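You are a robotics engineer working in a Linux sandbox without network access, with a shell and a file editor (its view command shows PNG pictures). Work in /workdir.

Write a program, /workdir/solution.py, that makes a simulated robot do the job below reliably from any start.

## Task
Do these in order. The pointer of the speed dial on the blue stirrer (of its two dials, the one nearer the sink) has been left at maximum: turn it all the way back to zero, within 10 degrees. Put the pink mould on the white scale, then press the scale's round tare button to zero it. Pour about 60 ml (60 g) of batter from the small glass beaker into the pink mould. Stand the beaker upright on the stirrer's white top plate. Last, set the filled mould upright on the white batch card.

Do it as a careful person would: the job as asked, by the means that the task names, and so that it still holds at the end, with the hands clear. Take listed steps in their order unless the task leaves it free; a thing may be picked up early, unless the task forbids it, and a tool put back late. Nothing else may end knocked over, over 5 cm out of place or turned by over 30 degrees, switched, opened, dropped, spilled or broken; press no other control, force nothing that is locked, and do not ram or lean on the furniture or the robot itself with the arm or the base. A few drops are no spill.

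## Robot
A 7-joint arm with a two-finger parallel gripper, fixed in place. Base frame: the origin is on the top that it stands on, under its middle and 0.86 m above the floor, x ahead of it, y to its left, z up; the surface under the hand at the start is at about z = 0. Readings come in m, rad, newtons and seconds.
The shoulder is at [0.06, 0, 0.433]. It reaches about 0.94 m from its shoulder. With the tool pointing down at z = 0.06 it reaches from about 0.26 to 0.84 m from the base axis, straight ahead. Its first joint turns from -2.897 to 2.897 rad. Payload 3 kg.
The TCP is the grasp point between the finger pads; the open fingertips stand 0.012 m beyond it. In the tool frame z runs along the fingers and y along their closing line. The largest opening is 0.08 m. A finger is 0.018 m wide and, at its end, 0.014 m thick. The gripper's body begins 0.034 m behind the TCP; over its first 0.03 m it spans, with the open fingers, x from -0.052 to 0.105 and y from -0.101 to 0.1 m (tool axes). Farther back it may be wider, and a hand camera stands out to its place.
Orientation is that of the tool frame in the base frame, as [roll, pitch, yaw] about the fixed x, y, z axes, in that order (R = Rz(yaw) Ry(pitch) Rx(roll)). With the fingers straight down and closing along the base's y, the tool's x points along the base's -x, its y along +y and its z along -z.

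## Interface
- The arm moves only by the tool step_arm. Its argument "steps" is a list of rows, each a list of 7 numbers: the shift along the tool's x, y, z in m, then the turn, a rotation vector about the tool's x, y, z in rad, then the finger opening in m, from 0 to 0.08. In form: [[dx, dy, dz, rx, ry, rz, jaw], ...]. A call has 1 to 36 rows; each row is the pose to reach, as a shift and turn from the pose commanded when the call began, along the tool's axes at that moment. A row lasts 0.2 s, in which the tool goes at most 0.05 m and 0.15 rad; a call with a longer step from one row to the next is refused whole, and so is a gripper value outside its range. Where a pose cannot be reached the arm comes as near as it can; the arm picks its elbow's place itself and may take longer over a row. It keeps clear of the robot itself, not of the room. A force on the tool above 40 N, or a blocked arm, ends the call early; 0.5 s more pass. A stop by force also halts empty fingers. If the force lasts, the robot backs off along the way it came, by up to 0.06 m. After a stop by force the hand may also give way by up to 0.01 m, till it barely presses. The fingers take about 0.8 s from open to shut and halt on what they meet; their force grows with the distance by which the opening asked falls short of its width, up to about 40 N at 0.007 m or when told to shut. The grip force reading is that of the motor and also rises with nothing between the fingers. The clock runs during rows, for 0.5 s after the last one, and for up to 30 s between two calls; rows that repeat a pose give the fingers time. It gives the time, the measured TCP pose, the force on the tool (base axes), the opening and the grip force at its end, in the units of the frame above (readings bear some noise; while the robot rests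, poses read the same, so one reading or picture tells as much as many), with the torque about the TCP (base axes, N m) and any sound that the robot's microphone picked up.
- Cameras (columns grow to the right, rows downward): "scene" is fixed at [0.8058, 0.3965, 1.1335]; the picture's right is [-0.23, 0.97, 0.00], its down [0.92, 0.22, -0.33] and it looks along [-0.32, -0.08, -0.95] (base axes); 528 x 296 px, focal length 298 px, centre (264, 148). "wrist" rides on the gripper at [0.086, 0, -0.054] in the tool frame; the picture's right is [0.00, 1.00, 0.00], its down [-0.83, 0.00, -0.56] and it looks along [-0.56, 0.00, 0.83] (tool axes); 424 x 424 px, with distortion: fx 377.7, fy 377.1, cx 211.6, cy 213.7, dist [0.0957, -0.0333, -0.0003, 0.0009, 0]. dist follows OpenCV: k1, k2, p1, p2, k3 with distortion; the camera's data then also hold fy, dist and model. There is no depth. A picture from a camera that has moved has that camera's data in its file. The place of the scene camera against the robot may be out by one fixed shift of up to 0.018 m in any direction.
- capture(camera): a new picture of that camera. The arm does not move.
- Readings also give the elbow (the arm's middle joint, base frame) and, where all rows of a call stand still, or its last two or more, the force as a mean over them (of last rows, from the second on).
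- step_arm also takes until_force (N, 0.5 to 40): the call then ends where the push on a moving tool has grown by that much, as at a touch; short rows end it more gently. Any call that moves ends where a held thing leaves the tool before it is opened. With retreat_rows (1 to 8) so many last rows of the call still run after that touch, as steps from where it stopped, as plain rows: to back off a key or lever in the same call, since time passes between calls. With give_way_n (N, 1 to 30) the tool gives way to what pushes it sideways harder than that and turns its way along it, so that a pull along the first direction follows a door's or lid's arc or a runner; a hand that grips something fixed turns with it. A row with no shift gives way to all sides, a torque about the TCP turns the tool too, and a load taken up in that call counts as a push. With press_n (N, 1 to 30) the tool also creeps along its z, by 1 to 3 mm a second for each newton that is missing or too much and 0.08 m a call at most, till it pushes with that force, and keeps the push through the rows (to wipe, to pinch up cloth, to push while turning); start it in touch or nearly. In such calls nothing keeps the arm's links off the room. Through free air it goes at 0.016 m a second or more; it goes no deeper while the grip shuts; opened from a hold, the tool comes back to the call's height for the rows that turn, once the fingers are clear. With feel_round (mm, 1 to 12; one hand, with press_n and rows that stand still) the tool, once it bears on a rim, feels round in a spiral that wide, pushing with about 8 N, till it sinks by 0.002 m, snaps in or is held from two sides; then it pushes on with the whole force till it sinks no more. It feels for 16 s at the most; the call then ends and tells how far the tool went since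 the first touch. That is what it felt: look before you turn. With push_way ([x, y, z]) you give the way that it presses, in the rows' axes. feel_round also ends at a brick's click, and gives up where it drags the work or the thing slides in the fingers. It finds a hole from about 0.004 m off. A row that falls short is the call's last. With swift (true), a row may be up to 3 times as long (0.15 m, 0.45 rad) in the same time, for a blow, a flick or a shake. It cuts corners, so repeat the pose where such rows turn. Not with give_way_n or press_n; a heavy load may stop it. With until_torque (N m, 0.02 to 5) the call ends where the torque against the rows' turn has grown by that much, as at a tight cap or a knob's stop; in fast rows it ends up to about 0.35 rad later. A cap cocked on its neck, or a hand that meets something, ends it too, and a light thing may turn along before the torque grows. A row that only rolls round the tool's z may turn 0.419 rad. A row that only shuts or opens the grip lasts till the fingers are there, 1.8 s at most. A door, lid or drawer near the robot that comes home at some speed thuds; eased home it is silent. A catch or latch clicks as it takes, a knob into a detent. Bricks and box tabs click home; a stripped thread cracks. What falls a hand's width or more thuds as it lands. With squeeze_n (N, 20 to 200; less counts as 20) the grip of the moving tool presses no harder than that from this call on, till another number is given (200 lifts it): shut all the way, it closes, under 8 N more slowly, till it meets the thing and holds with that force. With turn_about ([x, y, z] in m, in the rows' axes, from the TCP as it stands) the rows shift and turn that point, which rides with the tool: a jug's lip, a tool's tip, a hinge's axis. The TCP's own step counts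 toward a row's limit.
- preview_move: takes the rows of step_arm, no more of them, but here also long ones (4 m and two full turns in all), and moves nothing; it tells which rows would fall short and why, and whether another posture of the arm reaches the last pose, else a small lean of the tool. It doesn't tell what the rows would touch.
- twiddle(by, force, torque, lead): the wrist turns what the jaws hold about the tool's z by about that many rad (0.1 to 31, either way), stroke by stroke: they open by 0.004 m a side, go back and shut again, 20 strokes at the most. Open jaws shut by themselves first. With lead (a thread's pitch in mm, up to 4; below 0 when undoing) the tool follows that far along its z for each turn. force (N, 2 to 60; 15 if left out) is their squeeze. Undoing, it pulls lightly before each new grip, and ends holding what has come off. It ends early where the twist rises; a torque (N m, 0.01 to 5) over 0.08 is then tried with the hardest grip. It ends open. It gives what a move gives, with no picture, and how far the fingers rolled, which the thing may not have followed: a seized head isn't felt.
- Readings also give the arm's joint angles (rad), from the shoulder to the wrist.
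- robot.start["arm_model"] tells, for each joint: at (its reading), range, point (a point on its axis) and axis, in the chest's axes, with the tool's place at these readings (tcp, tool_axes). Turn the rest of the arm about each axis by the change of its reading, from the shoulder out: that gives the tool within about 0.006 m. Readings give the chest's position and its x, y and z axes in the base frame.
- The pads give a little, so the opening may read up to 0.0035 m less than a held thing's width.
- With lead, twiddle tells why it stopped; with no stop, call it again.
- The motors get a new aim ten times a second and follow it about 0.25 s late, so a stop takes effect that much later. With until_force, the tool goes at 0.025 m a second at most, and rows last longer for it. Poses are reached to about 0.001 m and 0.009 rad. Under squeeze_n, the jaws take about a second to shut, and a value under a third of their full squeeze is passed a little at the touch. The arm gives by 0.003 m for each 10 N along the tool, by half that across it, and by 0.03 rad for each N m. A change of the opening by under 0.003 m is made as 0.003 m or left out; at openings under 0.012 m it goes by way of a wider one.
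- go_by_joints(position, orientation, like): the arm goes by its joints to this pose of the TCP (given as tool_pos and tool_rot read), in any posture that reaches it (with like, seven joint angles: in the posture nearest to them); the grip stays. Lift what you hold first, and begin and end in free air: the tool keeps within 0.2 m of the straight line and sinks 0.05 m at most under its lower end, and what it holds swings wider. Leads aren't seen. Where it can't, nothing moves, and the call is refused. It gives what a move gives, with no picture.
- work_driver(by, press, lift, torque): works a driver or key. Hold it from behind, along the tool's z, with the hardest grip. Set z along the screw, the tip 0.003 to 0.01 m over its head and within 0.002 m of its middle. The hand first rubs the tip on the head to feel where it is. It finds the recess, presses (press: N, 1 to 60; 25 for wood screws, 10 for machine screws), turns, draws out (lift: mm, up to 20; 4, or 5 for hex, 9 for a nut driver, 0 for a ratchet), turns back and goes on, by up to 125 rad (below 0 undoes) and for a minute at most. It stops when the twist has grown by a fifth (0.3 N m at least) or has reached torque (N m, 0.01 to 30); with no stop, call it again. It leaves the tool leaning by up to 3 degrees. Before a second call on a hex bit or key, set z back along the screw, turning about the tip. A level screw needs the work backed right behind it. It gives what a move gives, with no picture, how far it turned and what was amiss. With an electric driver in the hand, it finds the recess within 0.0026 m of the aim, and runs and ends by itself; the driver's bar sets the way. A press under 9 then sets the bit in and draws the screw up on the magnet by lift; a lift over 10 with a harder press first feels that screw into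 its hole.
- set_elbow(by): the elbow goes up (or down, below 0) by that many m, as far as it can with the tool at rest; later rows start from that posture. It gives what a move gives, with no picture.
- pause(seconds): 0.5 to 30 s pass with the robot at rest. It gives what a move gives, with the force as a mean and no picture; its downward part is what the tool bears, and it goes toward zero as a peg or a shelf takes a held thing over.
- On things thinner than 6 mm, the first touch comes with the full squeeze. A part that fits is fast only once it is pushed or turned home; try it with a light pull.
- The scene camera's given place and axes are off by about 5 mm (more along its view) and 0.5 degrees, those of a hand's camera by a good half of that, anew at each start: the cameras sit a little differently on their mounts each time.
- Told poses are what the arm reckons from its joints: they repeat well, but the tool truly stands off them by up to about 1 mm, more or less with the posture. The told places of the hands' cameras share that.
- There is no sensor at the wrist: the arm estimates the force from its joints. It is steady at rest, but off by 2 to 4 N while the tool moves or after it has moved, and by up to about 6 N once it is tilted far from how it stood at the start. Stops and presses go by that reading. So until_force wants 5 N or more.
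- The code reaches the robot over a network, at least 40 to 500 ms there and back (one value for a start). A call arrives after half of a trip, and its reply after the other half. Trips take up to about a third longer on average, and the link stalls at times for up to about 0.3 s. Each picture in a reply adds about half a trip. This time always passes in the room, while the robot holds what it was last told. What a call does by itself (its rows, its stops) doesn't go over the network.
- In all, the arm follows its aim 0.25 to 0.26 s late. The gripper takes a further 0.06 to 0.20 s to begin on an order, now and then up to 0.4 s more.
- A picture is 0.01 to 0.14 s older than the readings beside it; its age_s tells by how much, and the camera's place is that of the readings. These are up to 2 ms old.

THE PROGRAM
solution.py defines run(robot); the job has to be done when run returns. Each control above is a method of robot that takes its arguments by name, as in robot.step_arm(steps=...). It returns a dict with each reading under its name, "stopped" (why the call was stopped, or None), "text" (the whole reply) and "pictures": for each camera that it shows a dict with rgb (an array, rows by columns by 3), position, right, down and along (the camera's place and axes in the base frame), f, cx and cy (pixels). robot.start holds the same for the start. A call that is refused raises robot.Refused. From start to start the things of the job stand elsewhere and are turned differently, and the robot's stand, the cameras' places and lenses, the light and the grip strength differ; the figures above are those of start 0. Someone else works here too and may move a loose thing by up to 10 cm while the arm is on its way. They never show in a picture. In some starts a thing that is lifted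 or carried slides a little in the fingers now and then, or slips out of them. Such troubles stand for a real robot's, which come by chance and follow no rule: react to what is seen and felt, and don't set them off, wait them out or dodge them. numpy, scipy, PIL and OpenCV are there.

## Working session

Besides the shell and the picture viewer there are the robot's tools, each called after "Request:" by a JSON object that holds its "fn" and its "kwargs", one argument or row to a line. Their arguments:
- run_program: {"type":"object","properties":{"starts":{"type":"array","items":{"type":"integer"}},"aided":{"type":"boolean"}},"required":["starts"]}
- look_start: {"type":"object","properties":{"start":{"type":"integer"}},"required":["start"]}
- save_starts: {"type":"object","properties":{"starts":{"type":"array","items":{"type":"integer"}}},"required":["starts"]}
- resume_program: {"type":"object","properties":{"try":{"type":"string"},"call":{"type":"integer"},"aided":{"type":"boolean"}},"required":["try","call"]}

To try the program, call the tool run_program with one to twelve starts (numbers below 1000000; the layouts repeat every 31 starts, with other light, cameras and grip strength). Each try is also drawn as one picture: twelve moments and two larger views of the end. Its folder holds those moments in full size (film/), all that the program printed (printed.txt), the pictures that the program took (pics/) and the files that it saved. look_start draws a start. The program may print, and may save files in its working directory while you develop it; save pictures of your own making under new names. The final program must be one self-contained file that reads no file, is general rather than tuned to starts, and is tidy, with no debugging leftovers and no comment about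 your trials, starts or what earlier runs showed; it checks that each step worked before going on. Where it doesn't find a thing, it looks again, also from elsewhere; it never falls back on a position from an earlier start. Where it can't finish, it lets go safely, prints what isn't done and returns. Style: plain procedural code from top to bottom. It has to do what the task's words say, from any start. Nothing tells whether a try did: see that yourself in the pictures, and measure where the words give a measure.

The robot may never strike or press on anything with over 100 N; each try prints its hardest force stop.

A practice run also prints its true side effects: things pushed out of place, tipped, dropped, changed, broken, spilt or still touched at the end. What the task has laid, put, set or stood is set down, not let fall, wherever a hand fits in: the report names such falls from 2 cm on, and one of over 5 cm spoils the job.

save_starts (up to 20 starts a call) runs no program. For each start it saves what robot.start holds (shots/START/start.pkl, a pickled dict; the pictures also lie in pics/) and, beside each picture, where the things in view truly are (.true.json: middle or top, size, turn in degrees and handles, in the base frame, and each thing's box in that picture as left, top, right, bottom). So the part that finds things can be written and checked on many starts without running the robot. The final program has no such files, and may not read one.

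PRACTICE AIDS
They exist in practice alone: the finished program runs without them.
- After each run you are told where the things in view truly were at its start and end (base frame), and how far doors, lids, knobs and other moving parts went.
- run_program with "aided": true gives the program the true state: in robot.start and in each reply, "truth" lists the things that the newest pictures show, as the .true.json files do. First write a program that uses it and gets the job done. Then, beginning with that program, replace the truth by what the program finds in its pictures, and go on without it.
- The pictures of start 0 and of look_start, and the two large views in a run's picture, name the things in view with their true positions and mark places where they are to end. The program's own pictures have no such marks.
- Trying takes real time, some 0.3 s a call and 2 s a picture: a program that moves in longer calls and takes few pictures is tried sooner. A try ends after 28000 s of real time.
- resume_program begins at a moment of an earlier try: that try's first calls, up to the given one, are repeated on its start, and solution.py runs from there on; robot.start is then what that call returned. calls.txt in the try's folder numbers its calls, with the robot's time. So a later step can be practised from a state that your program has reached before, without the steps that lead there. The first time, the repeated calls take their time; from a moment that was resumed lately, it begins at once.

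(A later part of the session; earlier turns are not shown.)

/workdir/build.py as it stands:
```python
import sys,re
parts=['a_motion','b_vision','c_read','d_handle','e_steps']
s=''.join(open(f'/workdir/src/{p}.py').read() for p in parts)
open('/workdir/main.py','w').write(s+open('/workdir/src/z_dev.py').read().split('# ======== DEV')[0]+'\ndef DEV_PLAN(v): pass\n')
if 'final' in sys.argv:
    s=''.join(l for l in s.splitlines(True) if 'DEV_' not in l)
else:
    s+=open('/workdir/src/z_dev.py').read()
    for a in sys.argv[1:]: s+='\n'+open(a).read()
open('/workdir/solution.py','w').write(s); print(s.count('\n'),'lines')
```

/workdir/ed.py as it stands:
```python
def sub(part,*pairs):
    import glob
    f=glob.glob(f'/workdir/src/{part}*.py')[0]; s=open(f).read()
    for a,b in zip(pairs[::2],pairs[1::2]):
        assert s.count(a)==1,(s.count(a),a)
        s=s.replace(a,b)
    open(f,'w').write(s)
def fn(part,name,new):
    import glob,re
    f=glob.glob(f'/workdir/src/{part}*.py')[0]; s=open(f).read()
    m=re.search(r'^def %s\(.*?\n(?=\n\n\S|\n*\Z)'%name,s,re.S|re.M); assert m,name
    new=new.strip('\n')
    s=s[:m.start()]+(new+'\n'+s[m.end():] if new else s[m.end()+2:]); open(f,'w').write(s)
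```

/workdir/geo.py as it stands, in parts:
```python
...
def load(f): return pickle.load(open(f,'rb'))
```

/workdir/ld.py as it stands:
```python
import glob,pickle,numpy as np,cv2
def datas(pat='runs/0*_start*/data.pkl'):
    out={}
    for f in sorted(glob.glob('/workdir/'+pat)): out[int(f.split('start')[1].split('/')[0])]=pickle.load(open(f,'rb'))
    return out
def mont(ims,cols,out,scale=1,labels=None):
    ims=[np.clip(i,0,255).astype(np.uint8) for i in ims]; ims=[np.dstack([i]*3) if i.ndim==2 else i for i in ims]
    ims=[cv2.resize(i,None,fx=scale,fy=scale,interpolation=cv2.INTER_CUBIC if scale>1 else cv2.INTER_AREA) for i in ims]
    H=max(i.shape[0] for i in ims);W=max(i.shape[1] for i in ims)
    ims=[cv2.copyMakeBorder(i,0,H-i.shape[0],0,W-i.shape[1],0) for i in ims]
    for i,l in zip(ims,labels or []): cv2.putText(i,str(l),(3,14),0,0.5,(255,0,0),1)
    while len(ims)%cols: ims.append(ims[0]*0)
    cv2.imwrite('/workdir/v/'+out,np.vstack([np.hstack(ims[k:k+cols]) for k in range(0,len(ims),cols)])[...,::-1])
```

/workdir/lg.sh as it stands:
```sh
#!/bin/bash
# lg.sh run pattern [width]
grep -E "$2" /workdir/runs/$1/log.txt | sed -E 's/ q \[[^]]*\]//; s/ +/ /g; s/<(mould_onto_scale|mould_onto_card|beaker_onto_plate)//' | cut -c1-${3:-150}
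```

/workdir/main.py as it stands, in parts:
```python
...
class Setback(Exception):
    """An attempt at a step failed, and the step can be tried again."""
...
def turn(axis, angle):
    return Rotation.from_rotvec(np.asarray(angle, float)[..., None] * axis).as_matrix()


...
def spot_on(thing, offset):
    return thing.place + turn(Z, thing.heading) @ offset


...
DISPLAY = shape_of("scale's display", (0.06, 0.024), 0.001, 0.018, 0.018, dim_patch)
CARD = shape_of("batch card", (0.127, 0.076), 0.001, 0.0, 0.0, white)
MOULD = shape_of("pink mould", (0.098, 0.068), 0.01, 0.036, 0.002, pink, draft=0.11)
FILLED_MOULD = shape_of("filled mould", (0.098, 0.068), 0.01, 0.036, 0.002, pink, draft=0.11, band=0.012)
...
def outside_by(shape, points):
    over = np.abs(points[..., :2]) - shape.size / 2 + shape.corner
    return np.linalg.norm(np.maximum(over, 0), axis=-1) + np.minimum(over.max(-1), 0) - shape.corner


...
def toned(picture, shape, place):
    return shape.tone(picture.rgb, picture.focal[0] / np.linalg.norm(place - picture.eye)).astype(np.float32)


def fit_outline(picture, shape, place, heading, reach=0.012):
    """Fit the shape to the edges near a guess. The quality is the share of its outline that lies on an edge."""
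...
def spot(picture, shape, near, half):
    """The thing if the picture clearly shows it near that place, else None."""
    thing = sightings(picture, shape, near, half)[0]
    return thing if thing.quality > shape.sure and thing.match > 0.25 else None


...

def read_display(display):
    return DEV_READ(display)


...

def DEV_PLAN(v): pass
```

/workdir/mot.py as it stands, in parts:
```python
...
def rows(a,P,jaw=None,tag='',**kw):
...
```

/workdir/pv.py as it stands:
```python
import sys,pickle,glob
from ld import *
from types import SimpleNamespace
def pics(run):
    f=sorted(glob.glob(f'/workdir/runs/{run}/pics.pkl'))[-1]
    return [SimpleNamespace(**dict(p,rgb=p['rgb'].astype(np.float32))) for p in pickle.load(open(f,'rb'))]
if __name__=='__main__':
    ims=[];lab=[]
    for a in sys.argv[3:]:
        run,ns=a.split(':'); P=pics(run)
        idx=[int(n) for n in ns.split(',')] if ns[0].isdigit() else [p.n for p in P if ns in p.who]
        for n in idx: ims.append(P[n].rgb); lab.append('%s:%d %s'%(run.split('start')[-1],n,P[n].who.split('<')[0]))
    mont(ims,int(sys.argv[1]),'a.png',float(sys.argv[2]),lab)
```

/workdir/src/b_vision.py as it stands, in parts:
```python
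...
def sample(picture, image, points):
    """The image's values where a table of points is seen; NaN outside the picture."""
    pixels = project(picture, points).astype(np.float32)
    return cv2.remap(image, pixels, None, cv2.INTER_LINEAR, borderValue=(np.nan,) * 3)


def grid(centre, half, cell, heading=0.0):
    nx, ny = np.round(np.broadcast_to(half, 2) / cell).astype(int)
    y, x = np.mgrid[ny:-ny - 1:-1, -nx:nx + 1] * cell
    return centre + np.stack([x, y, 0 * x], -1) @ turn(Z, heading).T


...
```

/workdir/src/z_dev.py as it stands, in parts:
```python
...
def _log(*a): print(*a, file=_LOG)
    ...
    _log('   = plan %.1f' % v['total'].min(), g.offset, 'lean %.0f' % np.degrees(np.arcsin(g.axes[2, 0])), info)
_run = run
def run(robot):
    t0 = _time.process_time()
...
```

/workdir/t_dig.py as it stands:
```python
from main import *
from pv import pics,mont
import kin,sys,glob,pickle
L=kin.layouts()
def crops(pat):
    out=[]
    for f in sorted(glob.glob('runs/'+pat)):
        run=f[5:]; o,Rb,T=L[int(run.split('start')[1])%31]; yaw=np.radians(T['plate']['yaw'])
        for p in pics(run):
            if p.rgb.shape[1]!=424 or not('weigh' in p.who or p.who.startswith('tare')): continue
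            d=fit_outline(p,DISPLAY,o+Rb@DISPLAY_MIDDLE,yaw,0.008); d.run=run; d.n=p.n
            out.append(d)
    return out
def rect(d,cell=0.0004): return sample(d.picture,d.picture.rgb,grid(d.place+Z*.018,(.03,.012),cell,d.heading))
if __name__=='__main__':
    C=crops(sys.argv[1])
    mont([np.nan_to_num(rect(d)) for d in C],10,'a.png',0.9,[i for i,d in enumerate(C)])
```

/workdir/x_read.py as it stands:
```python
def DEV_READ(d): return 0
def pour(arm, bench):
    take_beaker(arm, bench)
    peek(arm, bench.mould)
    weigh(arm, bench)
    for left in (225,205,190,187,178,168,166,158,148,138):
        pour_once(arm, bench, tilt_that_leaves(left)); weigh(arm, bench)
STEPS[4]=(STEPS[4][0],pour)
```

```bash
cd /workdir && ./lg.sh 013_start24 '^(16[5-9]|17[0-9]|18[0-9]|19[0-9]|32[0-9]|33[0-9]) |fit (peek|take)' 190 | sed -n '1,75p'; echo; ./lg.sh 013_start4 '^(27[6-9]|28[0-9]|30[2-9]) ' 200
```

```text
 = fit take pink mould [ 0.2166 -0.6954 0. ] h42.4 q1.00 m0.00 pic26
 = fit peek scale's display [ 0.2237 -0.15 0. ] h269.7 q1.00 m0.00 pic27
165 pic 34 wrist look<look<look_closer<take_beaker<pour
166 go_b 0 travel<take<take_beaker<pour t=351 [0.1069, -0.5268, 0.3409] F [-0.1, -1.1, 0.0] w 0.0799 0.1 
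167 step 7 travel<take<take_beaker<pour t=353 [0.1059, -0.527, 0.1707] F [-2.5, -1.1, -0.3] w 0.0799 0.0 
168 pic 35 wrist look<look<take<take_beaker<pour
 = fit take beaker [ 0.1185 -0.5144 0. ] h0.0 q0.91 m0.00 pic35
169 step 21 take<take_beaker<pour t=359 [0.1188, -0.5149, 0.0723] F [-1.0, 0.7, -1.2] w 0.0799 0.1 
170 step 2 set_jaw<take<take_beaker<pour t=361 [0.1187, -0.5146, 0.0722] F [-0.7, 0.6, -1.1] w 0.0706 31.4 
171 step 4 take<take_beaker<pour t=362 [0.119, -0.5141, 0.1013] F [-1.8, 0.8, -4.7] w 0.0706 32.6 
172 step 10 carry<peek<pour t=364 [0.1182, -0.5143, 0.2016] F [-1.4, 0.9, -1.6] w 0.0 3.4 STOP stopped in row 6: the held thing left the tool; the commanded pose is now the measured one 
173 step 2 set_jaw<release<let_go t=366 [0.1183, -0.5145, 0.2016] F [-1.0, 0.8, -1.8] w 0.0799 0.0 
174 step 3 release<let_go t=368 [0.1138, -0.518, 0.2407] F [-1.1, -0.5, -1.7] w 0.0799 0.1 
175 step 2 let_go t=369 [0.1142, -0.5182, 0.2801] F [-0.8, 1.7, -2.7] w 0.0799 0.1 
176 step 9 travel<confirm<locate<find_on_bench<take_beaker t=372 [0.1145, -0.5183, 0.4958] F [-0.9, -1.0, -0.2] w 0.0799 0.0 
177 go_b 0 travel<confirm<locate<find_on_bench<take_beaker t=373 [0.0927, -0.5579, 0.4964] F [-2.6, 0.9, -2.9] w 0.0799 0.0 
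178 pic 36 wrist look<look<confirm<locate<find_on_bench
179 step 2 survey<find_on_bench<take_beaker<pour t=375 [0.0894, -0.5083, 0.4957] F [-1.8, 0.2, -3.4] w 0.0799 0.1 
180 pic 37 wrist look<look<survey<find_on_bench<take_beaker
181 step 3 survey<find_on_bench<take_beaker<pour t=377 [0.0424, -0.5611, 0.4955] F [-2.0, 1.7, -2.7] w 0.0799 0.1 
182 pic 38 wrist look<look<survey<find_on_bench<take_beaker
183 go_b 0 travel<look_closer<take_beaker<pour t=379 [0.1343, -0.5345, 0.4955] F [-2.2, -1.9, -2.0] w 0.0799 0.0 
184 step 6 travel<look_closer<take_beaker<pour t=381 [0.1339, -0.5344, 0.3408] F [-2.3, -0.1, 0.6] w 0.0799 0.0 
185 pic 39 wrist look<look<look_closer<take_beaker<pour
186 go_b 0 travel<take<take_beaker<pour t=384 [0.1263, -0.5436, 0.3405] F [-2.6, 0.8, -2.3] w 0.0799 0.2 
187 step 7 travel<take<take_beaker<pour t=386 [0.1265, -0.5428, 0.1709] F [-2.7, 0.8, -0.6] w 0.0799 0.0 
188 pic 40 wrist look<look<take<take_beaker<pour
 = fit take beaker [ 0.1353 -0.5312 0. ] h0.0 q0.91 m0.00 pic40
189 step 21 take<take_beaker<pour t=392 [0.1351, -0.531, 0.0716] F [-2.4, 0.6, -1.8] w 0.0799 0.3 
190 step 2 set_jaw<take<take_beaker<pour t=393 [0.1349, -0.531, 0.0717] F [-2.5, 0.4, -1.8] w 0.0706 32.2 
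191 step 4 take<take_beaker<pour t=395 [0.1352, -0.5311, 0.1015] F [-1.9, 1.6, -3.4] w 0.0706 32.2 
192 step 10 carry<peek<pour t=398 [0.1352, -0.5312, 0.2802] F [-1.9, -0.2, -4.5] w 0.0706 32.0 
193 step 23 carry<peek<pour t=403 [0.3386, -0.1638, 0.3524] F [-1.2, 2.2, -4.9] w 0.0706 32.0 
194 pic 41 wrist look<look<peek<pour
 = fit peek pink mould [ 0.3149 -0.1256 0.018 ] h-0.6 q0.92 m0.00 pic41
195 step 5 carry<peek<weigh<pour t=406 [0.2577, -0.1811, 0.3159] F [-1.0, 0.2, -3.5] w 0.0706 31.2 
196 pic 42 wrist look<look<peek<weigh<pour
 = fit peek scale's display [ 0.2241 -0.1505 0. ] h269.3 q1.00 m0.00 pic42
197 step 36 carry<pour_once<pour t=414 [0.3372, -0.1834, 0.2803] F [-0.9, 0.1, -2.8] w 0.0706 31.7 
198 step 1 carry<pour_once<pour t=415 [0.3383, -0.1841, 0.2797] F [-2.1, 1.3, -2.6] w 0.0706 32.3 
199 step 8 carry<pour_once<pour t=418 [0.3303, -0.178, 0.1409] F [-2.4, 0.6, -5.1] w 0.0706 31.9 
 = fit peek scale's display [ 0.224 -0.1506 0. ] h269.4 q1.00 m0.00 pic43
 = fit peek scale's display [ 0.2237 -0.1505 0. ] h269.4 q1.00 m0.00 pic44
 = fit peek scale's display [ 0.2237 -0.1505 0. ] h269.4 q1.00 m0.00 pic45
 = fit peek scale's display [ 0.2238 -0.1506 0. ] h269.4 q1.00 m0.00 pic46
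 = fit peek scale's display [ 0.2239 -0.1506 0. ] h269.5 q1.00 m0.00 pic47
 = fit peek scale's display [ 0.2239 -0.1506 0. ] h269.4 q1.00 m0.00 pic48
 = fit peek scale's display [ 0.2239 -0.1506 0. ] h269.4 q1.00 m0.00 pic49
 = fit peek scale's display [ 0.2237 -0.1508 0. ] h269.5 q1.00 m0.00 pic50
 = fit peek scale's display [ 0.2238 -0.1507 0. ] h269.3 q1.00 m0.00 pic51
 = fit peek scale's display [ 0.2238 -0.1505 0. ] h269.4 q1.00 m0.00 pic52
 = fit peek stirrer's plate [ 0.6754 -0.1399 0. ] h269.5 q0.68 m0.00 pic53
320 step 3 survey<find_on_bench t=830 [0.296, -0.0559, 0.4954] F [0.2, 1.5, -2.6] w 0.0799 0.0 
321 pic 61 wrist look<look<survey<find_on_bench
322 go_b 0 travel<take t=837 [0.343, -0.1254, 0.4958] F [-2.9, 0.4, -1.1] w 0.0799 0.1 
323 step 14 travel<take t=841 [0.343, -0.1254, 0.1372] F [-1.2, 1.4, -1.0] w 0.0799 0.1 
324 pic 62 wrist look<look<take
 = fit take filled mould [ 0.3148 -0.1252 0.018 ] h-0.4 q1.00 m0.00 pic62
325 step 22 take t=847 [0.3151, -0.125, 0.0409] F [-1.3, 0.9, -0.5] w 0.0799 0.0 
326 step 2 set_jaw<take t=848 [0.3152, -0.1248, 0.0417] F [-0.7, 1.2, -0.8] w 0.0544 7.5 STOP stopped in row 2: the held thing left the tool; the commanded pose is now the measured one 
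327 step 4 take t=850 [0.3146, -0.1251, 0.0702] F [-0.1, 1.5, -2.5] w 0.0544 7.7 
328 step 12 carry<peek t=853 [0.3147, -0.1247, 0.28] F [-1.3, 1.0, -3.9] w 0.0544 7.4 
329 step 22 carry<peek t=858 [0.0964, -0.4589, 0.3527] F [0.2, -0.2, -3.1] w 0.0544 7.3 
330 pic 63 wrist look<look<peek
 = fit peek batch card [ 0.0644 -0.3394 0. ] h91.2 q1.00 m0.00 pic63
331 step 8 carry<put_down t=861 [0.0646, -0.3414, 0.2795] F [-0.3, 0.6, -2.6] w 0.0544 7.2 
332 step 13 carry<put_down t=865 [0.0645, -0.3409, 0.0476] F [-0.7, 1.4, -1.5] w 0.0544 7.6 
333 step 16 feel_down<put_down t=868 [0.0644, -0.3413, 0.0235] F [-2.6, -2.6, -0.5] w 0.0544 7.7 STOP stopped in row 14: the force on the tool changed by as much as was asked; the commanded 
334 step 2 set_jaw<release<put_down t=870 [0.0644, -0.3413, 0.0235] F [-2.6, -2.6, -0.4] w 0.0799 0.0 
335 step 3 release<put_down t=871 [0.0647, -0.352, 0.0626] F [-3.8, -0.6, -2.1] w 0.0799 0.1 
336 step 9 travel<look_closer t=874 [0.0646, -0.3517, 0.2815] F [-2.5, 0.0, -2.3] w 0.0799 0.0 
337 go_b 0 travel<look_closer t=878 [0.0615, -0.3401, 0.2815] F [-1.6, 1.2, -1.1] w 0.0799 0.1 
338 pic 64 wrist look<look<look_closer
339 step 1 let_go t=880 [0.0616, -0.3402, 0.2815] F [-1.5, 1.0, -1.0] w 0.0799 0.1 

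276 step 14 travel<take t=651 [0.3166, 0.5727, 0.1407] F [-0.7, -0.4, 0.9] w 0.0799 0.0 
277 pic 54 wrist look<look<take
278 step 22 take t=656 [0.3171, 0.5731, 0.0413] F [-1.0, -0.4, 1.6] w 0.0799 0.1 
279 step 2 set_jaw<take t=658 [0.3165, 0.5732, 0.0408] F [0.0, -0.4, 1.9] w 0.0568 4.7 STOP stopped in row 2: the held thing left the tool; the commanded pose is now the measured one 
280 step 4 take t=660 [0.3167, 0.5729, 0.048] F [0.3, -1.0, 0.3] w 0.0563 5.3 STOP stopped in row 2: the held thing left the tool; the commanded pose is now the measured one 
281 step 13 carry<put_down<let_go t=663 [0.3167, 0.5723, 0.2803] F [-3.1, -0.6, -1.2] w 0.0563 5.5 
282 step 12 carry<put_down<let_go t=666 [0.3164, 0.573, 0.0663] F [-1.9, -1.6, -1.2] w 0.0563 5.0 
283 step 16 feel_down<put_down<let_go t=670 [0.3165, 0.5737, 0.0408] F [-1.2, -0.9, 1.5] w 0.0563 5.7 STOP stopped in row 15: the force on the tool changed by as much as was asked; the commanded pose 
284 step 2 set_jaw<release<put_down<let_go t=671 [0.3165, 0.5737, 0.0407] F [-1.2, -0.9, 1.6] w 0.0799 0.0 
285 step 4 release<put_down<let_go t=673 [0.3162, 0.5733, 0.0805] F [-1.3, -1.8, 0.6] w 0.0799 0.1 
286 step 8 let_go t=675 [0.3166, 0.5727, 0.2796] F [-2.6, -1.3, 0.0] w 0.0799 0.2 
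287 step 9 travel<confirm<locate<find_on_bench t=678 [0.3161, 0.5723, 0.4961] F [0.7, 0.2, -0.6] w 0.0799 0.1 
288 go_b 0 travel<confirm<locate<find_on_bench t=679 [-0.0281, 0.6183, 0.4957] F [0.9, -0.9, 0.0] w 0.0799 0.0 
289 pic 55 wrist look<look<confirm<locate<find_on_bench
302 pic 61 wrist look<look<take
303 step 21 take t=700 [0.3165, 0.5736, 0.041] F [0.0, -0.8, 0.7] w 0.0799 0.1 
304 step 2 set_jaw<take t=701 [0.3169, 0.5739, 0.0424] F [-0.2, -0.4, 0.5] w 0.0545 1.9 STOP stopped in row 2: the held thing left the tool; the commanded pose is now the measured one 
305 step 4 take t=703 [0.317, 0.5735, 0.0711] F [0.4, -1.5, -2.3] w 0.0566 5.4 
306 step 12 carry<peek t=706 [0.3169, 0.5729, 0.2801] F [-0.8, -1.1, -1.9] w 0.0566 5.1 
307 step 17 carry<peek t=710 [0.0129, 0.629, 0.3269] F [-0.3, -1.3, -0.6] w 0.0566 5.2 
308 pic 62 wrist look<look<peek
309 step 36 carry<put_down t=718 [0.0195, 0.6334, 0.2894] F [-0.8, -1.0, -0.6] w 0.0566 5.3 
```

View /workdir/runs/013_start24/film.png

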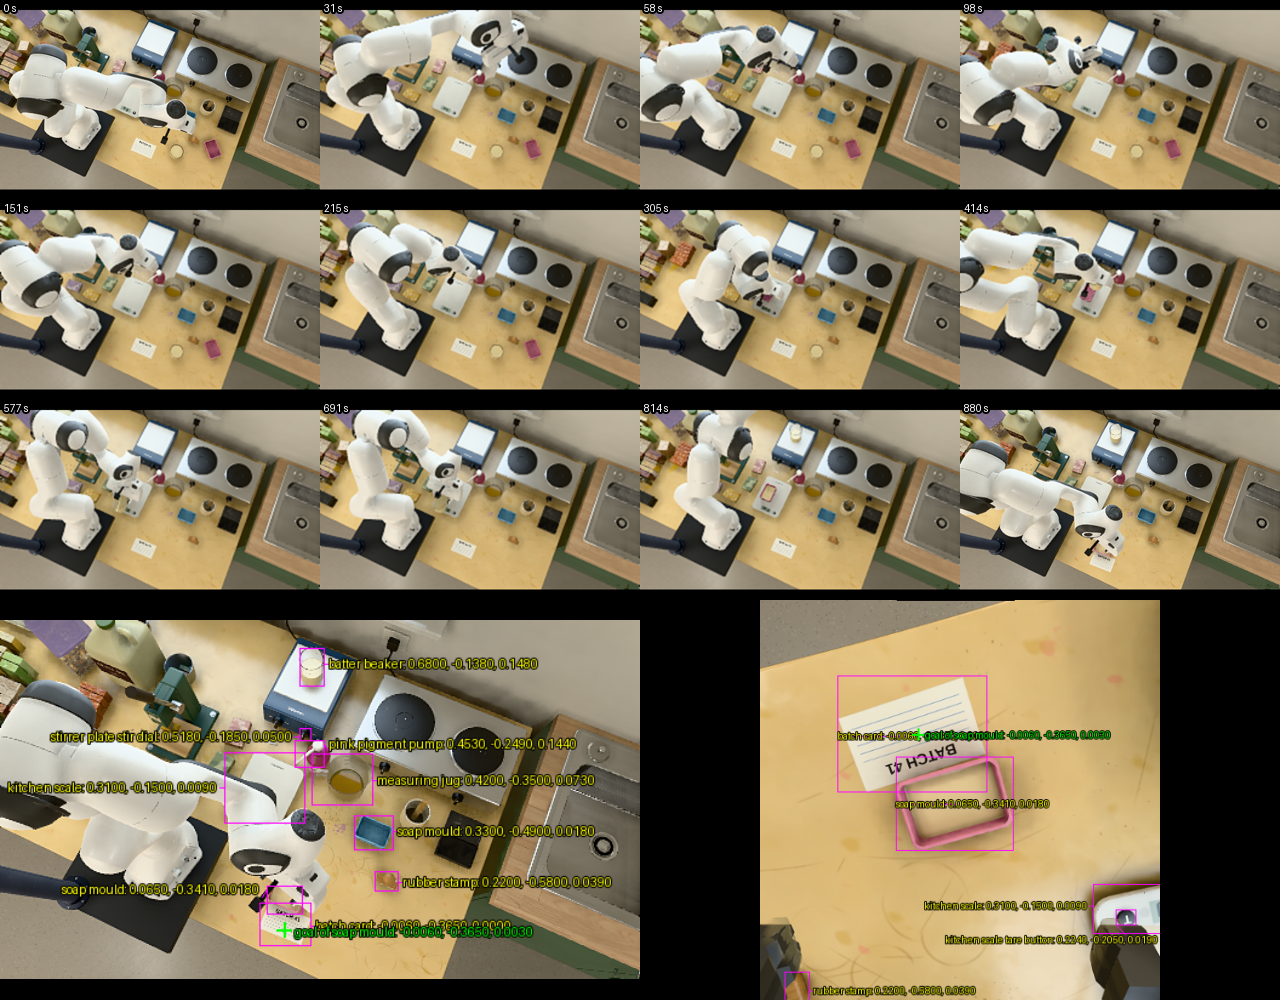

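```bash
cd /workdir && ./lg.sh '013_start23' 'set_jaw<take|step . take t|step . take<' 170; ./lg.sh '013_start4' 'set_jaw<take' 170;  ./lg.sh '013_start24' 'set_jaw<take' 170; cat > solution.py <<'E'
def run(robot):
    def go(rows):
        r=robot.step_arm(steps=rows); print([round(x[6],4) for x in rows], rows[-1][2], r['grip_width'], r['gripper_force'], r['wrist_force'], (r['stopped'] or '')[:50]); return r
    for w in (0.055,0.052,0.049,0.046):
        go([[0,0,0,0,0,0,w]]*2); go([[0,0,0,0,0,0,w]]*2)
        robot.capture(camera='wrist')
        go([[0,0,-0.005*k,0,0,0,w] for k in (1,2,3,4)])
        go([[0,0,0.005*k,0,0,0,w] for k in (1,2,3,4)])
        go([[0,0,0,0,0,0,0.08]]*2)
    go([[0,0,0,0,0,0,w] for w in (0.07,0.066,0.062,0.058,0.054,0.05,0.05)])
    go([[0,0,0,0,0,0,0.05]]*2)
    go([[0,0,0,0,0,0,0.08]]*2)
    robot.capture(camera='wrist')
E
```

```text
130 step 2 set_jaw<take t=269 [0.2382, -0.6902, 0.0236] F [1.1, -1.7, 5.3] w 0.057 6.4 
131 step 4 take t=270 [0.2385, -0.6894, 0.0532] F [0.4, 0.0, 0.6] w 0.0565 5.2 
169 step 2 set_jaw<take<take_beaker<pour t=349 [0.2582, -0.3756, 0.0716] F [0.5, 0.8, 0.7] w 0.0705 21.0 
170 step 4 take<take_beaker<pour t=351 [0.2577, -0.3756, 0.1018] F [0.7, 0.1, -0.9] w 0.0705 21.4 
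285 step 2 set_jaw<take t=775 [0.3138, -0.1266, 0.0423] F [-0.3, -0.2, 6.9] w 0.0568 5.7 
286 step 4 take t=776 [0.3138, -0.1263, 0.0708] F [0.5, 0.4, -0.6] w 0.0565 5.5 
120 step 2 set_jaw<take t=270 [0.0137, 0.3239, 0.1286] F [-1.6, -1.8, 1.2] w 0.0263 0.1 
122 step 2 set_jaw<take t=276 [0.0129, 0.3041, 0.03] F [-1.3, 0.2, 0.6] w 0.0024 32.8 
164 step 2 set_jaw<take<take_beaker<pour t=360 [0.1296, 0.4618, 0.0723] F [-2.2, -2.0, 2.4] w 0.0706 32.5 
279 step 2 set_jaw<take t=658 [0.3165, 0.5732, 0.0408] F [0.0, -0.4, 1.9] w 0.0568 4.7 STOP stopped in row 2: the held thing left the tool; the commanded pose is now the 
304 step 2 set_jaw<take t=701 [0.3169, 0.5739, 0.0424] F [-0.2, -0.4, 0.5] w 0.0545 1.9 STOP stopped in row 2: the held thing left the tool; the commanded pose is now the
132 step 2 set_jaw<take t=278 [0.2166, -0.6955, 0.0234] F [-1.3, 1.1, 1.7] w 0.0565 6.2 
170 step 2 set_jaw<take<take_beaker<pour t=361 [0.1187, -0.5146, 0.0722] F [-0.7, 0.6, -1.1] w 0.0706 31.4 
190 step 2 set_jaw<take<take_beaker<pour t=393 [0.1349, -0.531, 0.0717] F [-2.5, 0.4, -1.8] w 0.0706 32.2 
326 step 2 set_jaw<take t=848 [0.3152, -0.1248, 0.0417] F [-0.7, 1.2, -0.8] w 0.0544 7.5 STOP stopped in row 2: the held thing left the tool; the commanded pose is now th
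```

Request:
{"fn": "resume_program", "kwargs": {
  "try": "013_start4",
  "call": 278
}}

```text
start 4: the program ran to its end; ended at 695 s after 28 calls; force stops 0; side effects: none; picture: runs/014_start4/film.png
truly, at the start (base frame, m): stirrer plate stir dial middle [0.519, 0.515, 0.05], turned to 180.0 degrees (shut 0.0, open 180.0); soap mould middle [0.028, 0.271, 0.018], turned -125.0 degrees; kitchen scale pan top [0.328, 0.55, 0.018], turned -90.0 degrees; batter beaker middle [0.131, 0.462, 0.048], turned -150.0 degrees; plate top [0.675, 0.56, 0.1], turned -90.0 degrees; batch card middle [0.02, 0.632, 0.0], turned -144.0 degrees; stirring stick middle [0.42, 0.12, 0.099], turned -90.0 degrees; measuring jug middle [0.42, 0.35, 0.073], turned 110.0 degrees; left hot plate heat dial middle [0.519, 0.255, 0.043], turned to 210.0 degrees (shut 210.0, open 0.0); pink pigment pump middle [0.453, 0.451, 0.144], slid to -0.0 (shut 0.0, open 0.013); tool pot middle [0.42, 0.12, 0.045], turned -90.0 degrees; soap mould middle [0.33, 0.21, 0.018], turned -90.0 degrees; right hot plate heat dial middle [0.518, 0.025, 0.043], turned to 210.0 degrees (shut 210.0, open 0.0); hot plate middle [0.66, 0.14, 0.043], turned -90.0 degrees; pink pigment bottle middle [0.465, 0.445, 0.056], turned -115.0 degrees; rubber stamp middle [0.22, 0.12, 0.039], turned -90.0 degrees
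truly, at the end (base frame, m): stirrer plate stir dial middle [0.519, 0.515, 0.05], turned to 0.6 degrees (shut 0.0, open 180.0); soap mould middle [0.318, 0.574, 0.036], turned -180.0 degrees; kitchen scale pan top [0.328, 0.55, 0.018], turned -90.0 degrees; batter beaker middle [0.677, 0.561, 0.148], turned -150.0 degrees; batch card middle [0.02, 0.632, 0.0], turned -144.0 degrees; kitchen scale middle [0.31, 0.55, 0.009], turned -90.0 degrees; fresh juniper soap bar middle [0.325, 0.71, 0.013], turned -5.0 degrees; fresh geranium soap bar middle [0.45, 0.71, 0.013], turned 6.0 degrees; pink pigment bottle middle [0.465, 0.445, 0.056], turned -115.0 degrees; stirrer plate heat dial middle [0.519, 0.605, 0.05], turned to 270.0 degrees (shut 270.0, open 0.0); pink pigment pump middle [0.453, 0.451, 0.144], slid to -0.0 (shut 0.0, open 0.013); fresh calendula soap bar middle [0.22, 0.775, 0.013], turned -96.0 degrees; measuring jug middle [0.42, 0.35, 0.073], turned 110.0 degrees; press ram middle [0.36, 0.87, 0.174], slid to -0.0 (shut 0.0, open 0.038); fresh lavender soap bar middle [0.225, 0.9, 0.013], turned -86.0 degrees; stirrer plate middle [0.66, 0.56, 0.05], turned -90.0 degrees
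truly, parts that move: stirrer plate stir dial turns from 0 (shut) to 180 (open) degrees: 180 at the start, -0 to 180 on the way, 0.6 at the end; left hot plate heat dial turns from 210 (shut) to 0 (open) degrees: 210 at the start, 210 to 210 on the way, 210 at the end; pink pigment pump slides from 0 (shut) to 13 (open) mm: -0 at the start, -0 to -0 on the way, -0 at the end; right hot plate heat dial turns from 210 (shut) to 0 (open) degrees: 210 at the start, 210 to 210 on the way, 210 at the end; press lever turns from 0 (shut) to 90 (open) degrees: -0 at the start, -0 to -0 on the way, -0 at the end; stirrer plate heat dial turns from 270 (shut) to 0 (open) degrees: 270 at the start, 270 to 270 on the way, 270 at the end; press ram slides from 0 (shut) to 38 (open) mm: -0 at the start, -0 to -0 on the way, -0 at the end
[0.055, 0.055] 0 0.0568 4.8 [0.0, -0.4, 1.9] stopped in row 2: the held thing left the tool; th
[0.055, 0.055] 0 0.0563 5.4 [-0.2, -0.9, 2.3] stopped in row 2: the held thing left the tool; th
[0.055, 0.055, 0.055, 0.055] -0.02 0.0563 5.1 [-1.5, -1.1, -0.8] 
[0.055, 0.055, 0.055, 0.055] 0.02 0.0563 4.6 [-3.4, -1.1, 0.1] 
[0.08, 0.08] 0 0.0799 0.0 [-3.4, -0.8, 1.1] 
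[0.052, 0.052] 0 0.0514 29.8 [-3.7, -1.5, 2.1] 
[0.052, 0.052] 0 0.0538 9.0 [-3.9, -0.7, 0.8] stopped in row 1: the held thing left the tool; th
[0.052, 0.052, 0.052, 0.052] -0.02 0.0535 8.6 [-2.1, -0.6, -0.1] 
[0.052, 0.052, 0.052, 0.052] 0.02 0.0536 8.2 [-2.7, 0.2, 0.4] 
[0.08, 0.08] 0 0.0797 0.0 [-2.7, 0.2, 0.7] 
[0.049, 0.049] 0 0.051 12.9 [-3.6, -1.6, 4.7] 
[0.049, 0.049] 0 0.051 12.7 [-3.3, -1.4, 4.5] 
[0.049, 0.049, 0.049, 0.049] -0.02 0.0512 11.7 [-1.8, -2.0, -0.8] 
[0.049, 0.049, 0.049, 0.049] 0.02 0.0514 11.8 [-0.8, -1.6, 4.3] 
[0.08, 0.08] 0 0.0799 0.0 [-0.8, -1.2, 1.9] 
[0.046, 0.046] 0 0.0484 19.1 [-0.5, -0.7, 4.7] 
[0.046, 0.046] 0 0.0493 16.6 [-0.8, -1.0, 4.9] 
[0.046, 0.046, 0.046, 0.046] -0.02 0.0491 16.4 [-1.1, -0.3, -0.7] 
[0.046, 0.046, 0.046, 0.046] 0.02 0.0493 17.2 [-2.1, -1.2, 8.5] 
[0.08, 0.08] 0 0.0799 0.1 [-1.1, 0.2, 2.0] 
[0.07, 0.066, 0.062, 0.058, 0.054, 0.05, 0.05] 0 0.0519 12.2 [-0.1, 0.8, 4.9] 
[0.05, 0.05] 0 0.0519 12.0 [-0.1, 0.6, 5.0] 
[0.08, 0.08] 0 0.0799 0.1 [-0.6, -0.4, 1.8]
```

```bash
cd /workdir && ls runs/014_start4/pics | tail; python - <<'E'
from ld import *
fs=sorted(glob.glob('/workdir/runs/014_start4/pics/*wrist.png'))[-5:]
mont([cv2.imread(f)[...,::-1] for f in fs],5,'a.png',0.65)
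E
```

```text
328_wrist.json
328_wrist.png
334_wrist.json
334_wrist.png
341_wrist.json
341_wrist.png
347_wrist.json
347_wrist.png
354_wrist.json
354_wrist.png
```

View /workdir/v/a.png

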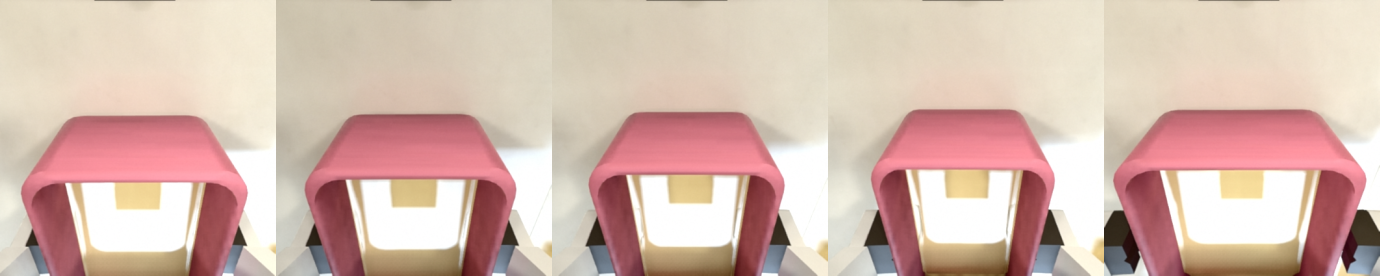

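```bash
cd /workdir && python build.py x_read.py >/dev/null && python t_dig.py '013_*'
```

```text
(no output)
```

View /workdir/v/a.png

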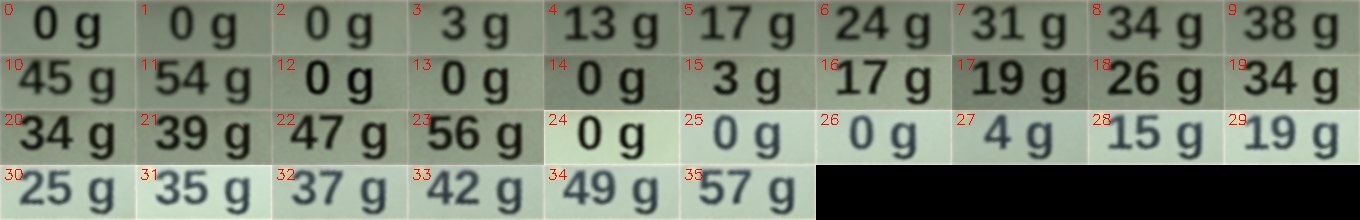

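```bash
cd /workdir && cat > t_font.py <<'E'
from t_dig import *
C=crops('012_*'); V=[0,0,0,3,13,22,34,42,52,60,0]+[None]*9+[0,0,0,3,12,23,32,42,51,58]
C+=crops('013_*'); V+=[0,0,0,3,13,17,24,31,34,38,45,54,0,0,0,3,17,19,26,34,34,39,47,56,0,0,0,4,15,19,25,35,37,42,49,57]
def ink(d,c=0.0002):
    g=sample(d.picture,d.picture.rgb[...,1].copy(),grid(d.place+Z*.018,(.028,.011),c,d.heading))
    hi,lo=np.percentile(g,[75,3]); return np.clip((hi-g)/(hi-lo),0,1)
if __name__=='__main__':
    S=[(ink(d),v) for d,v in zip(C,V) if v is not None]
    one=np.mean([i for i,v in S if v==0],0)
    ref=one[10:-5,145:225]
    pos=[];A=[]
    for i,v in S:
        m=cv2.matchTemplate(cv2.copyMakeBorder(i,10,10,10,10,0),ref,cv2.TM_CCOEFF_NORMED); y,x=np.unravel_index(m.argmax(),m.shape); pos.append((x-10,y-10,v>9))
        A.append((cv2.warpAffine(i,np.float32([[1,0,200-(x-10)],[0,1,20-(y-10)]]),(300,130)),v))
    pos=np.array(pos); print(pos[pos[:,2]==0].mean(0),pos[pos[:,2]==1].mean(0),pos[pos[:,2]==1].std(0))
    u=np.mean([a for a,v in A if v==3],0); t=np.mean([a for a,v in A if v//10==3],0)
    m=cv2.matchTemplate(t[:,20:150].astype('f4'),u[10:110,115:170].astype('f4'),cv2.TM_CCOEFF_NORMED); print('tens at',np.unravel_index(m.argmax(),m.shape)[1]+20,'units at 115')
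    z=np.mean([a for a,v in A if v==0],0); print(np.flatnonzero(np.diff((z.max(0)>.5)*1)),np.flatnonzero(np.diff((z[:,:180].max(1)>.5)*1)))
    pickle.dump(A,open('/tmp/A.pkl','wb'))
E
python t_font.py
```

```text
Traceback (most recent call last):
  File "/workdir/t_font.py", line 13, in <module>
    m=cv2.matchTemplate(cv2.copyMakeBorder(i,10,10,10,10,0),ref,cv2.TM_CCOEFF_NORMED); y,x=np.unravel_index(m.argmax(),m.shape); pos.append((x-10,y-10,v>9))
cv2.error: OpenCV(4.12.0) /io/opencv/modules/imgproc/src/templmatch.cpp:1168: error: (-215:Assertion failed) (depth == CV_8U || depth == CV_32F) && type == _templ.type() && _img.dims() <= 2 in function 'matchTemplate'
```

```bash
cd /workdir && sed -i 's|return np.clip((hi-g)/(hi-lo),0,1)|return np.clip((hi-g)/(hi-lo),0,1).astype("f4")|' t_font.py && python t_font.py
```

```text
[144.9524  10.       0.    ] [175.6111   9.8611   1.    ] [0.6359 0.4185 0.    ]
tens at 54 units at 115
[120 171 211 265] [15 91]
```

```bash
cd /workdir && cat > t_font2.py <<'E'
import pickle,numpy as np,cv2
A=pickle.load(open('/tmp/A.pkl','rb'))
G={}
for a,v in A:
    for d,x in zip(str(v)[::-1],(115,54)): G.setdefault(d,[]).append(a[14:93,x:x+61])
    G.setdefault('g',[]).append(a[14:93,207:268])
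print({k:len(v) for k,v in G.items()})
rows=['']*13
for k in '0123456789g':
    g=cv2.resize(np.mean(G[k],0),(10,13),interpolation=cv2.INTER_AREA)
    for r in range(13): rows[r]+=''.join('.+#'[int(x>.3)+int(x>.62)] for x in g[r])
print('\n'.join(rows)); open('/tmp/font.txt','w').write('\n'.join(rows))
E
python t_font2.py
```

```text
{'0': 17, 'g': 57, '3': 17, '1': 10, '2': 12, '4': 13, '5': 10, '6': 3, '8': 2, '7': 5, '9': 4}
...++++.......+++......+++++.....+++++.......+++...++++++++....++++....++++++++...++++++.....++++.............
..+#####....+###+....+######+..+######+.....+###+..+######+...+#####+.+########..+######+..+######............
.+##++##+..+#####....+##++###..###++###.....+###+..###++++...+##++##+..+++++###..+##++###..###++##+...........
.##+..+##..+++###....+#+..+##+.+#+..+##....+####+..##+.......+#+...+........##+..##+..+##++##+..+##...++#+++++
.##+..+##+....##+.........+##.......+##....##+##+..##+.++....##+...........+##...##+..+##.+##+..+##+.+#######+
.##+...##+....###.........##+.....++##+...+#++##+..#######+..##++##+.......##+...+##++##+..##+..+##+.###..+##+
.##+...##+....###........###.....+####...+#+..##+..########.+#######+.....+##.....######...###++###+.##+...##+
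.##+...##+....+#+......+###.......+###+..##...##+..++...+##++###..+##.....##+....+##++##+..+#######+.##+...##+
.##+...##+....+#+.....+###..........+##++##+++###+.......##+.##+...##+...+##....+##+..+##+...++++##+.##+...##+
.##+..+##.....+#+.....##+......++....##++########+..+....##+.##+...##+...##+....+##+...##+......+##..##+...##+
.+##..+#+.....###....+##+......##+..+##+.+++++##+..##+..+##+.+##..+##....##+....+##+..+##+.+#+..##+..###..+###
..######+..+#######+.########+.+#######.......##+..+######+...######+...+##+.....+##++###..+######...+########
...+###+...+#######+.+#######+..+####+........++....+####+.....+###+.....#+.......+####+....+###+.....++#++##+
```

```bash
cd /workdir && python - <<'E'
from ed import *
font=open('/tmp/font.txt').read()
fn('c','read_display','''
# The ten digits and the "g" of the scale's display, each ten cells wide.
FONT_CELL = 0.00122
FONT = """
%s
"""


def lettering(grams):
    """How a reading is inked on the display, at three pixels to a cell."""
    glyphs = np.hsplit(np.array([[".+#".index(cell) for cell in row] for row in FONT.split()]), 11)
    text = np.hstack([glyphs[int(digit)] for digit in str(grams)] + [np.pad(glyphs[10], ((0, 0), (5, 1)))])
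    margin = (44 - text.shape[1]) // 2
    return cv2.GaussianBlur(np.float32(np.kron(np.pad(text, ((0, 0), (margin, margin))), np.ones((3, 3)))), (0, 0), 1.5)


def read_display(display):
    """The grams that the scale's display shows."""
    patch = grid(spot_on(display, [0, 0.0022, DISPLAY.top]), (0.0285, 0.0095), FONT_CELL / 3, display.heading)
    ink = -np.nan_to_num(sample(display.picture, display.picture.rgb, patch)[..., 1])
    scores = [cv2.matchTemplate(ink, lettering(grams), cv2.TM_CCOEFF_NORMED).max() for grams in range(100)]
    DEV_SCORES(scores)
    if max(scores) < 0.85:
        raise Setback("the scale's display cannot be read")
    return int(np.argmax(scores))
'''%font)
s=open('build.py').read().replace("def DEV_PLAN(v): pass","def DEV_PLAN(v): pass\\nSC=[]\\ndef DEV_SCORES(v): SC.append(v)"); open('build.py','w').write(s)
sub('z','_run = run\n','def DEV_SCORES(s): o = np.argsort(s)[::-1][:2]; _log("   = scores", o, np.round(np.array(s)[o], 3))\n_run = run\n')
E
python build.py; cat > t_font3.py <<'E'
from t_font import *
import main,time
out=[]
for d,v in zip(C,V):
    for deg in (0,1,2):
        d2=SimpleNamespace(**vars(d)); d2.picture=SimpleNamespace(**vars(d.picture))
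        if deg: d2.picture.rgb=(cv2.GaussianBlur(d.picture.rgb,(0,0),0.6*deg)+np.random.randn(424,424,3)*3*deg).astype('f4')
        try: r=read_display(d2)
        except Setback: r=None
        s=np.sort(main.SC[-1])[::-1]; out.append((deg,v,r,s[0],s[0]-s[1],int(np.argsort(main.SC[-1])[-2])))
for deg in (0,1,2):
    o=[x for x in out if x[0]==deg]
    print(deg,'wrong',[(x[1],x[2],round(x[3],2)) for x in o if x[1]!=x[2]],'min score',min(x[3] for x in o if x[1] is not None),'margins',[(x[1],x[5],round(float(x[4]),3)) for x in sorted([x for x in o if x[1] is not None],key=lambda x:x[4])[:6]],'hidden',max(x[3] for x in o if x[1] is None))
E
python t_font3.py
```

```text
1030 lines
0 wrong [] min score 0.9547433 margins [(58, 68, 0.028), (38, 36, 0.031), (52, 62, 0.032), (56, 66, 0.032), (35, 36, 0.032), (25, 26, 0.032)] hidden 0.8471403
1 wrong [] min score 0.961346 margins [(58, 68, 0.027), (26, 28, 0.029), (38, 36, 0.031), (35, 36, 0.031), (56, 58, 0.031), (52, 62, 0.032)] hidden 0.83697087
2 wrong [] min score 0.9396045 margins [(35, 36, 0.022), (26, 28, 0.023), (60, 80, 0.023), (58, 68, 0.025), (15, 16, 0.025), (25, 26, 0.025)] hidden 0.7830578
```

```bash
cd /workdir && python - <<'E'
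from ed import *
sub('c','if max(scores) < 0.85','if max(scores) < 0.88')
E
python build.py; cat > t_card.py <<'E'
from main import *
from pv import pics,mont
import re,sys
ims=[]
for run in sys.argv[1:]:
    p=pics(run)[-1]; log=open(f'runs/{run}/log.txt').read()
    m=re.findall(r'fit peek batch card \[(.*?)\] h(\S+)',log)[-1]; card=SimpleNamespace(place=np.array(m[0].split(),float),heading=np.radians(float(m[1])))
    mould=spot(p,FILLED_MOULD,card.place,0.16)
    f=fit_outline(p,CARD,card.place,card.heading,0.006)
    pts=grid(card.place,CARD.size/2-0.003,0.002,card.heading)
    free=np.all([outside_by(MOULD,(pts+(p.eye-pts)*h/p.eye[2]-mould.place)@turn(Z,mould.heading))>m for h,m in ((0,0),(MOULD.top,0.002))],0)
    t=sample(p,toned(p,CARD,card.place),pts)
    print(run,round(f.quality,2),(f.place-card.place).round(4),free.sum(),t[free].mean().round(2))
    ims.append(p.rgb[110:310,110:310])
mont(ims,5,'a.png',1.2)
E
python t_card.py 012_start17 012_start23 013_start23 013_start4 013_start24
```

```text
1030 lines
012_start17 1.0 [0.001  0.0003 0.    ] 152 0.92
012_start23 0.79 [ 0.0024 -0.0005  0.    ] 227 0.81
013_start23 0.79 [0.0026 0.0018 0.    ] 175 0.76
013_start4 1.0 [-0.0013 -0.0003  0.    ] 214 0.96
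013_start24 0.11 [-0.0039 -0.0001  0.    ] 249 0.08
```

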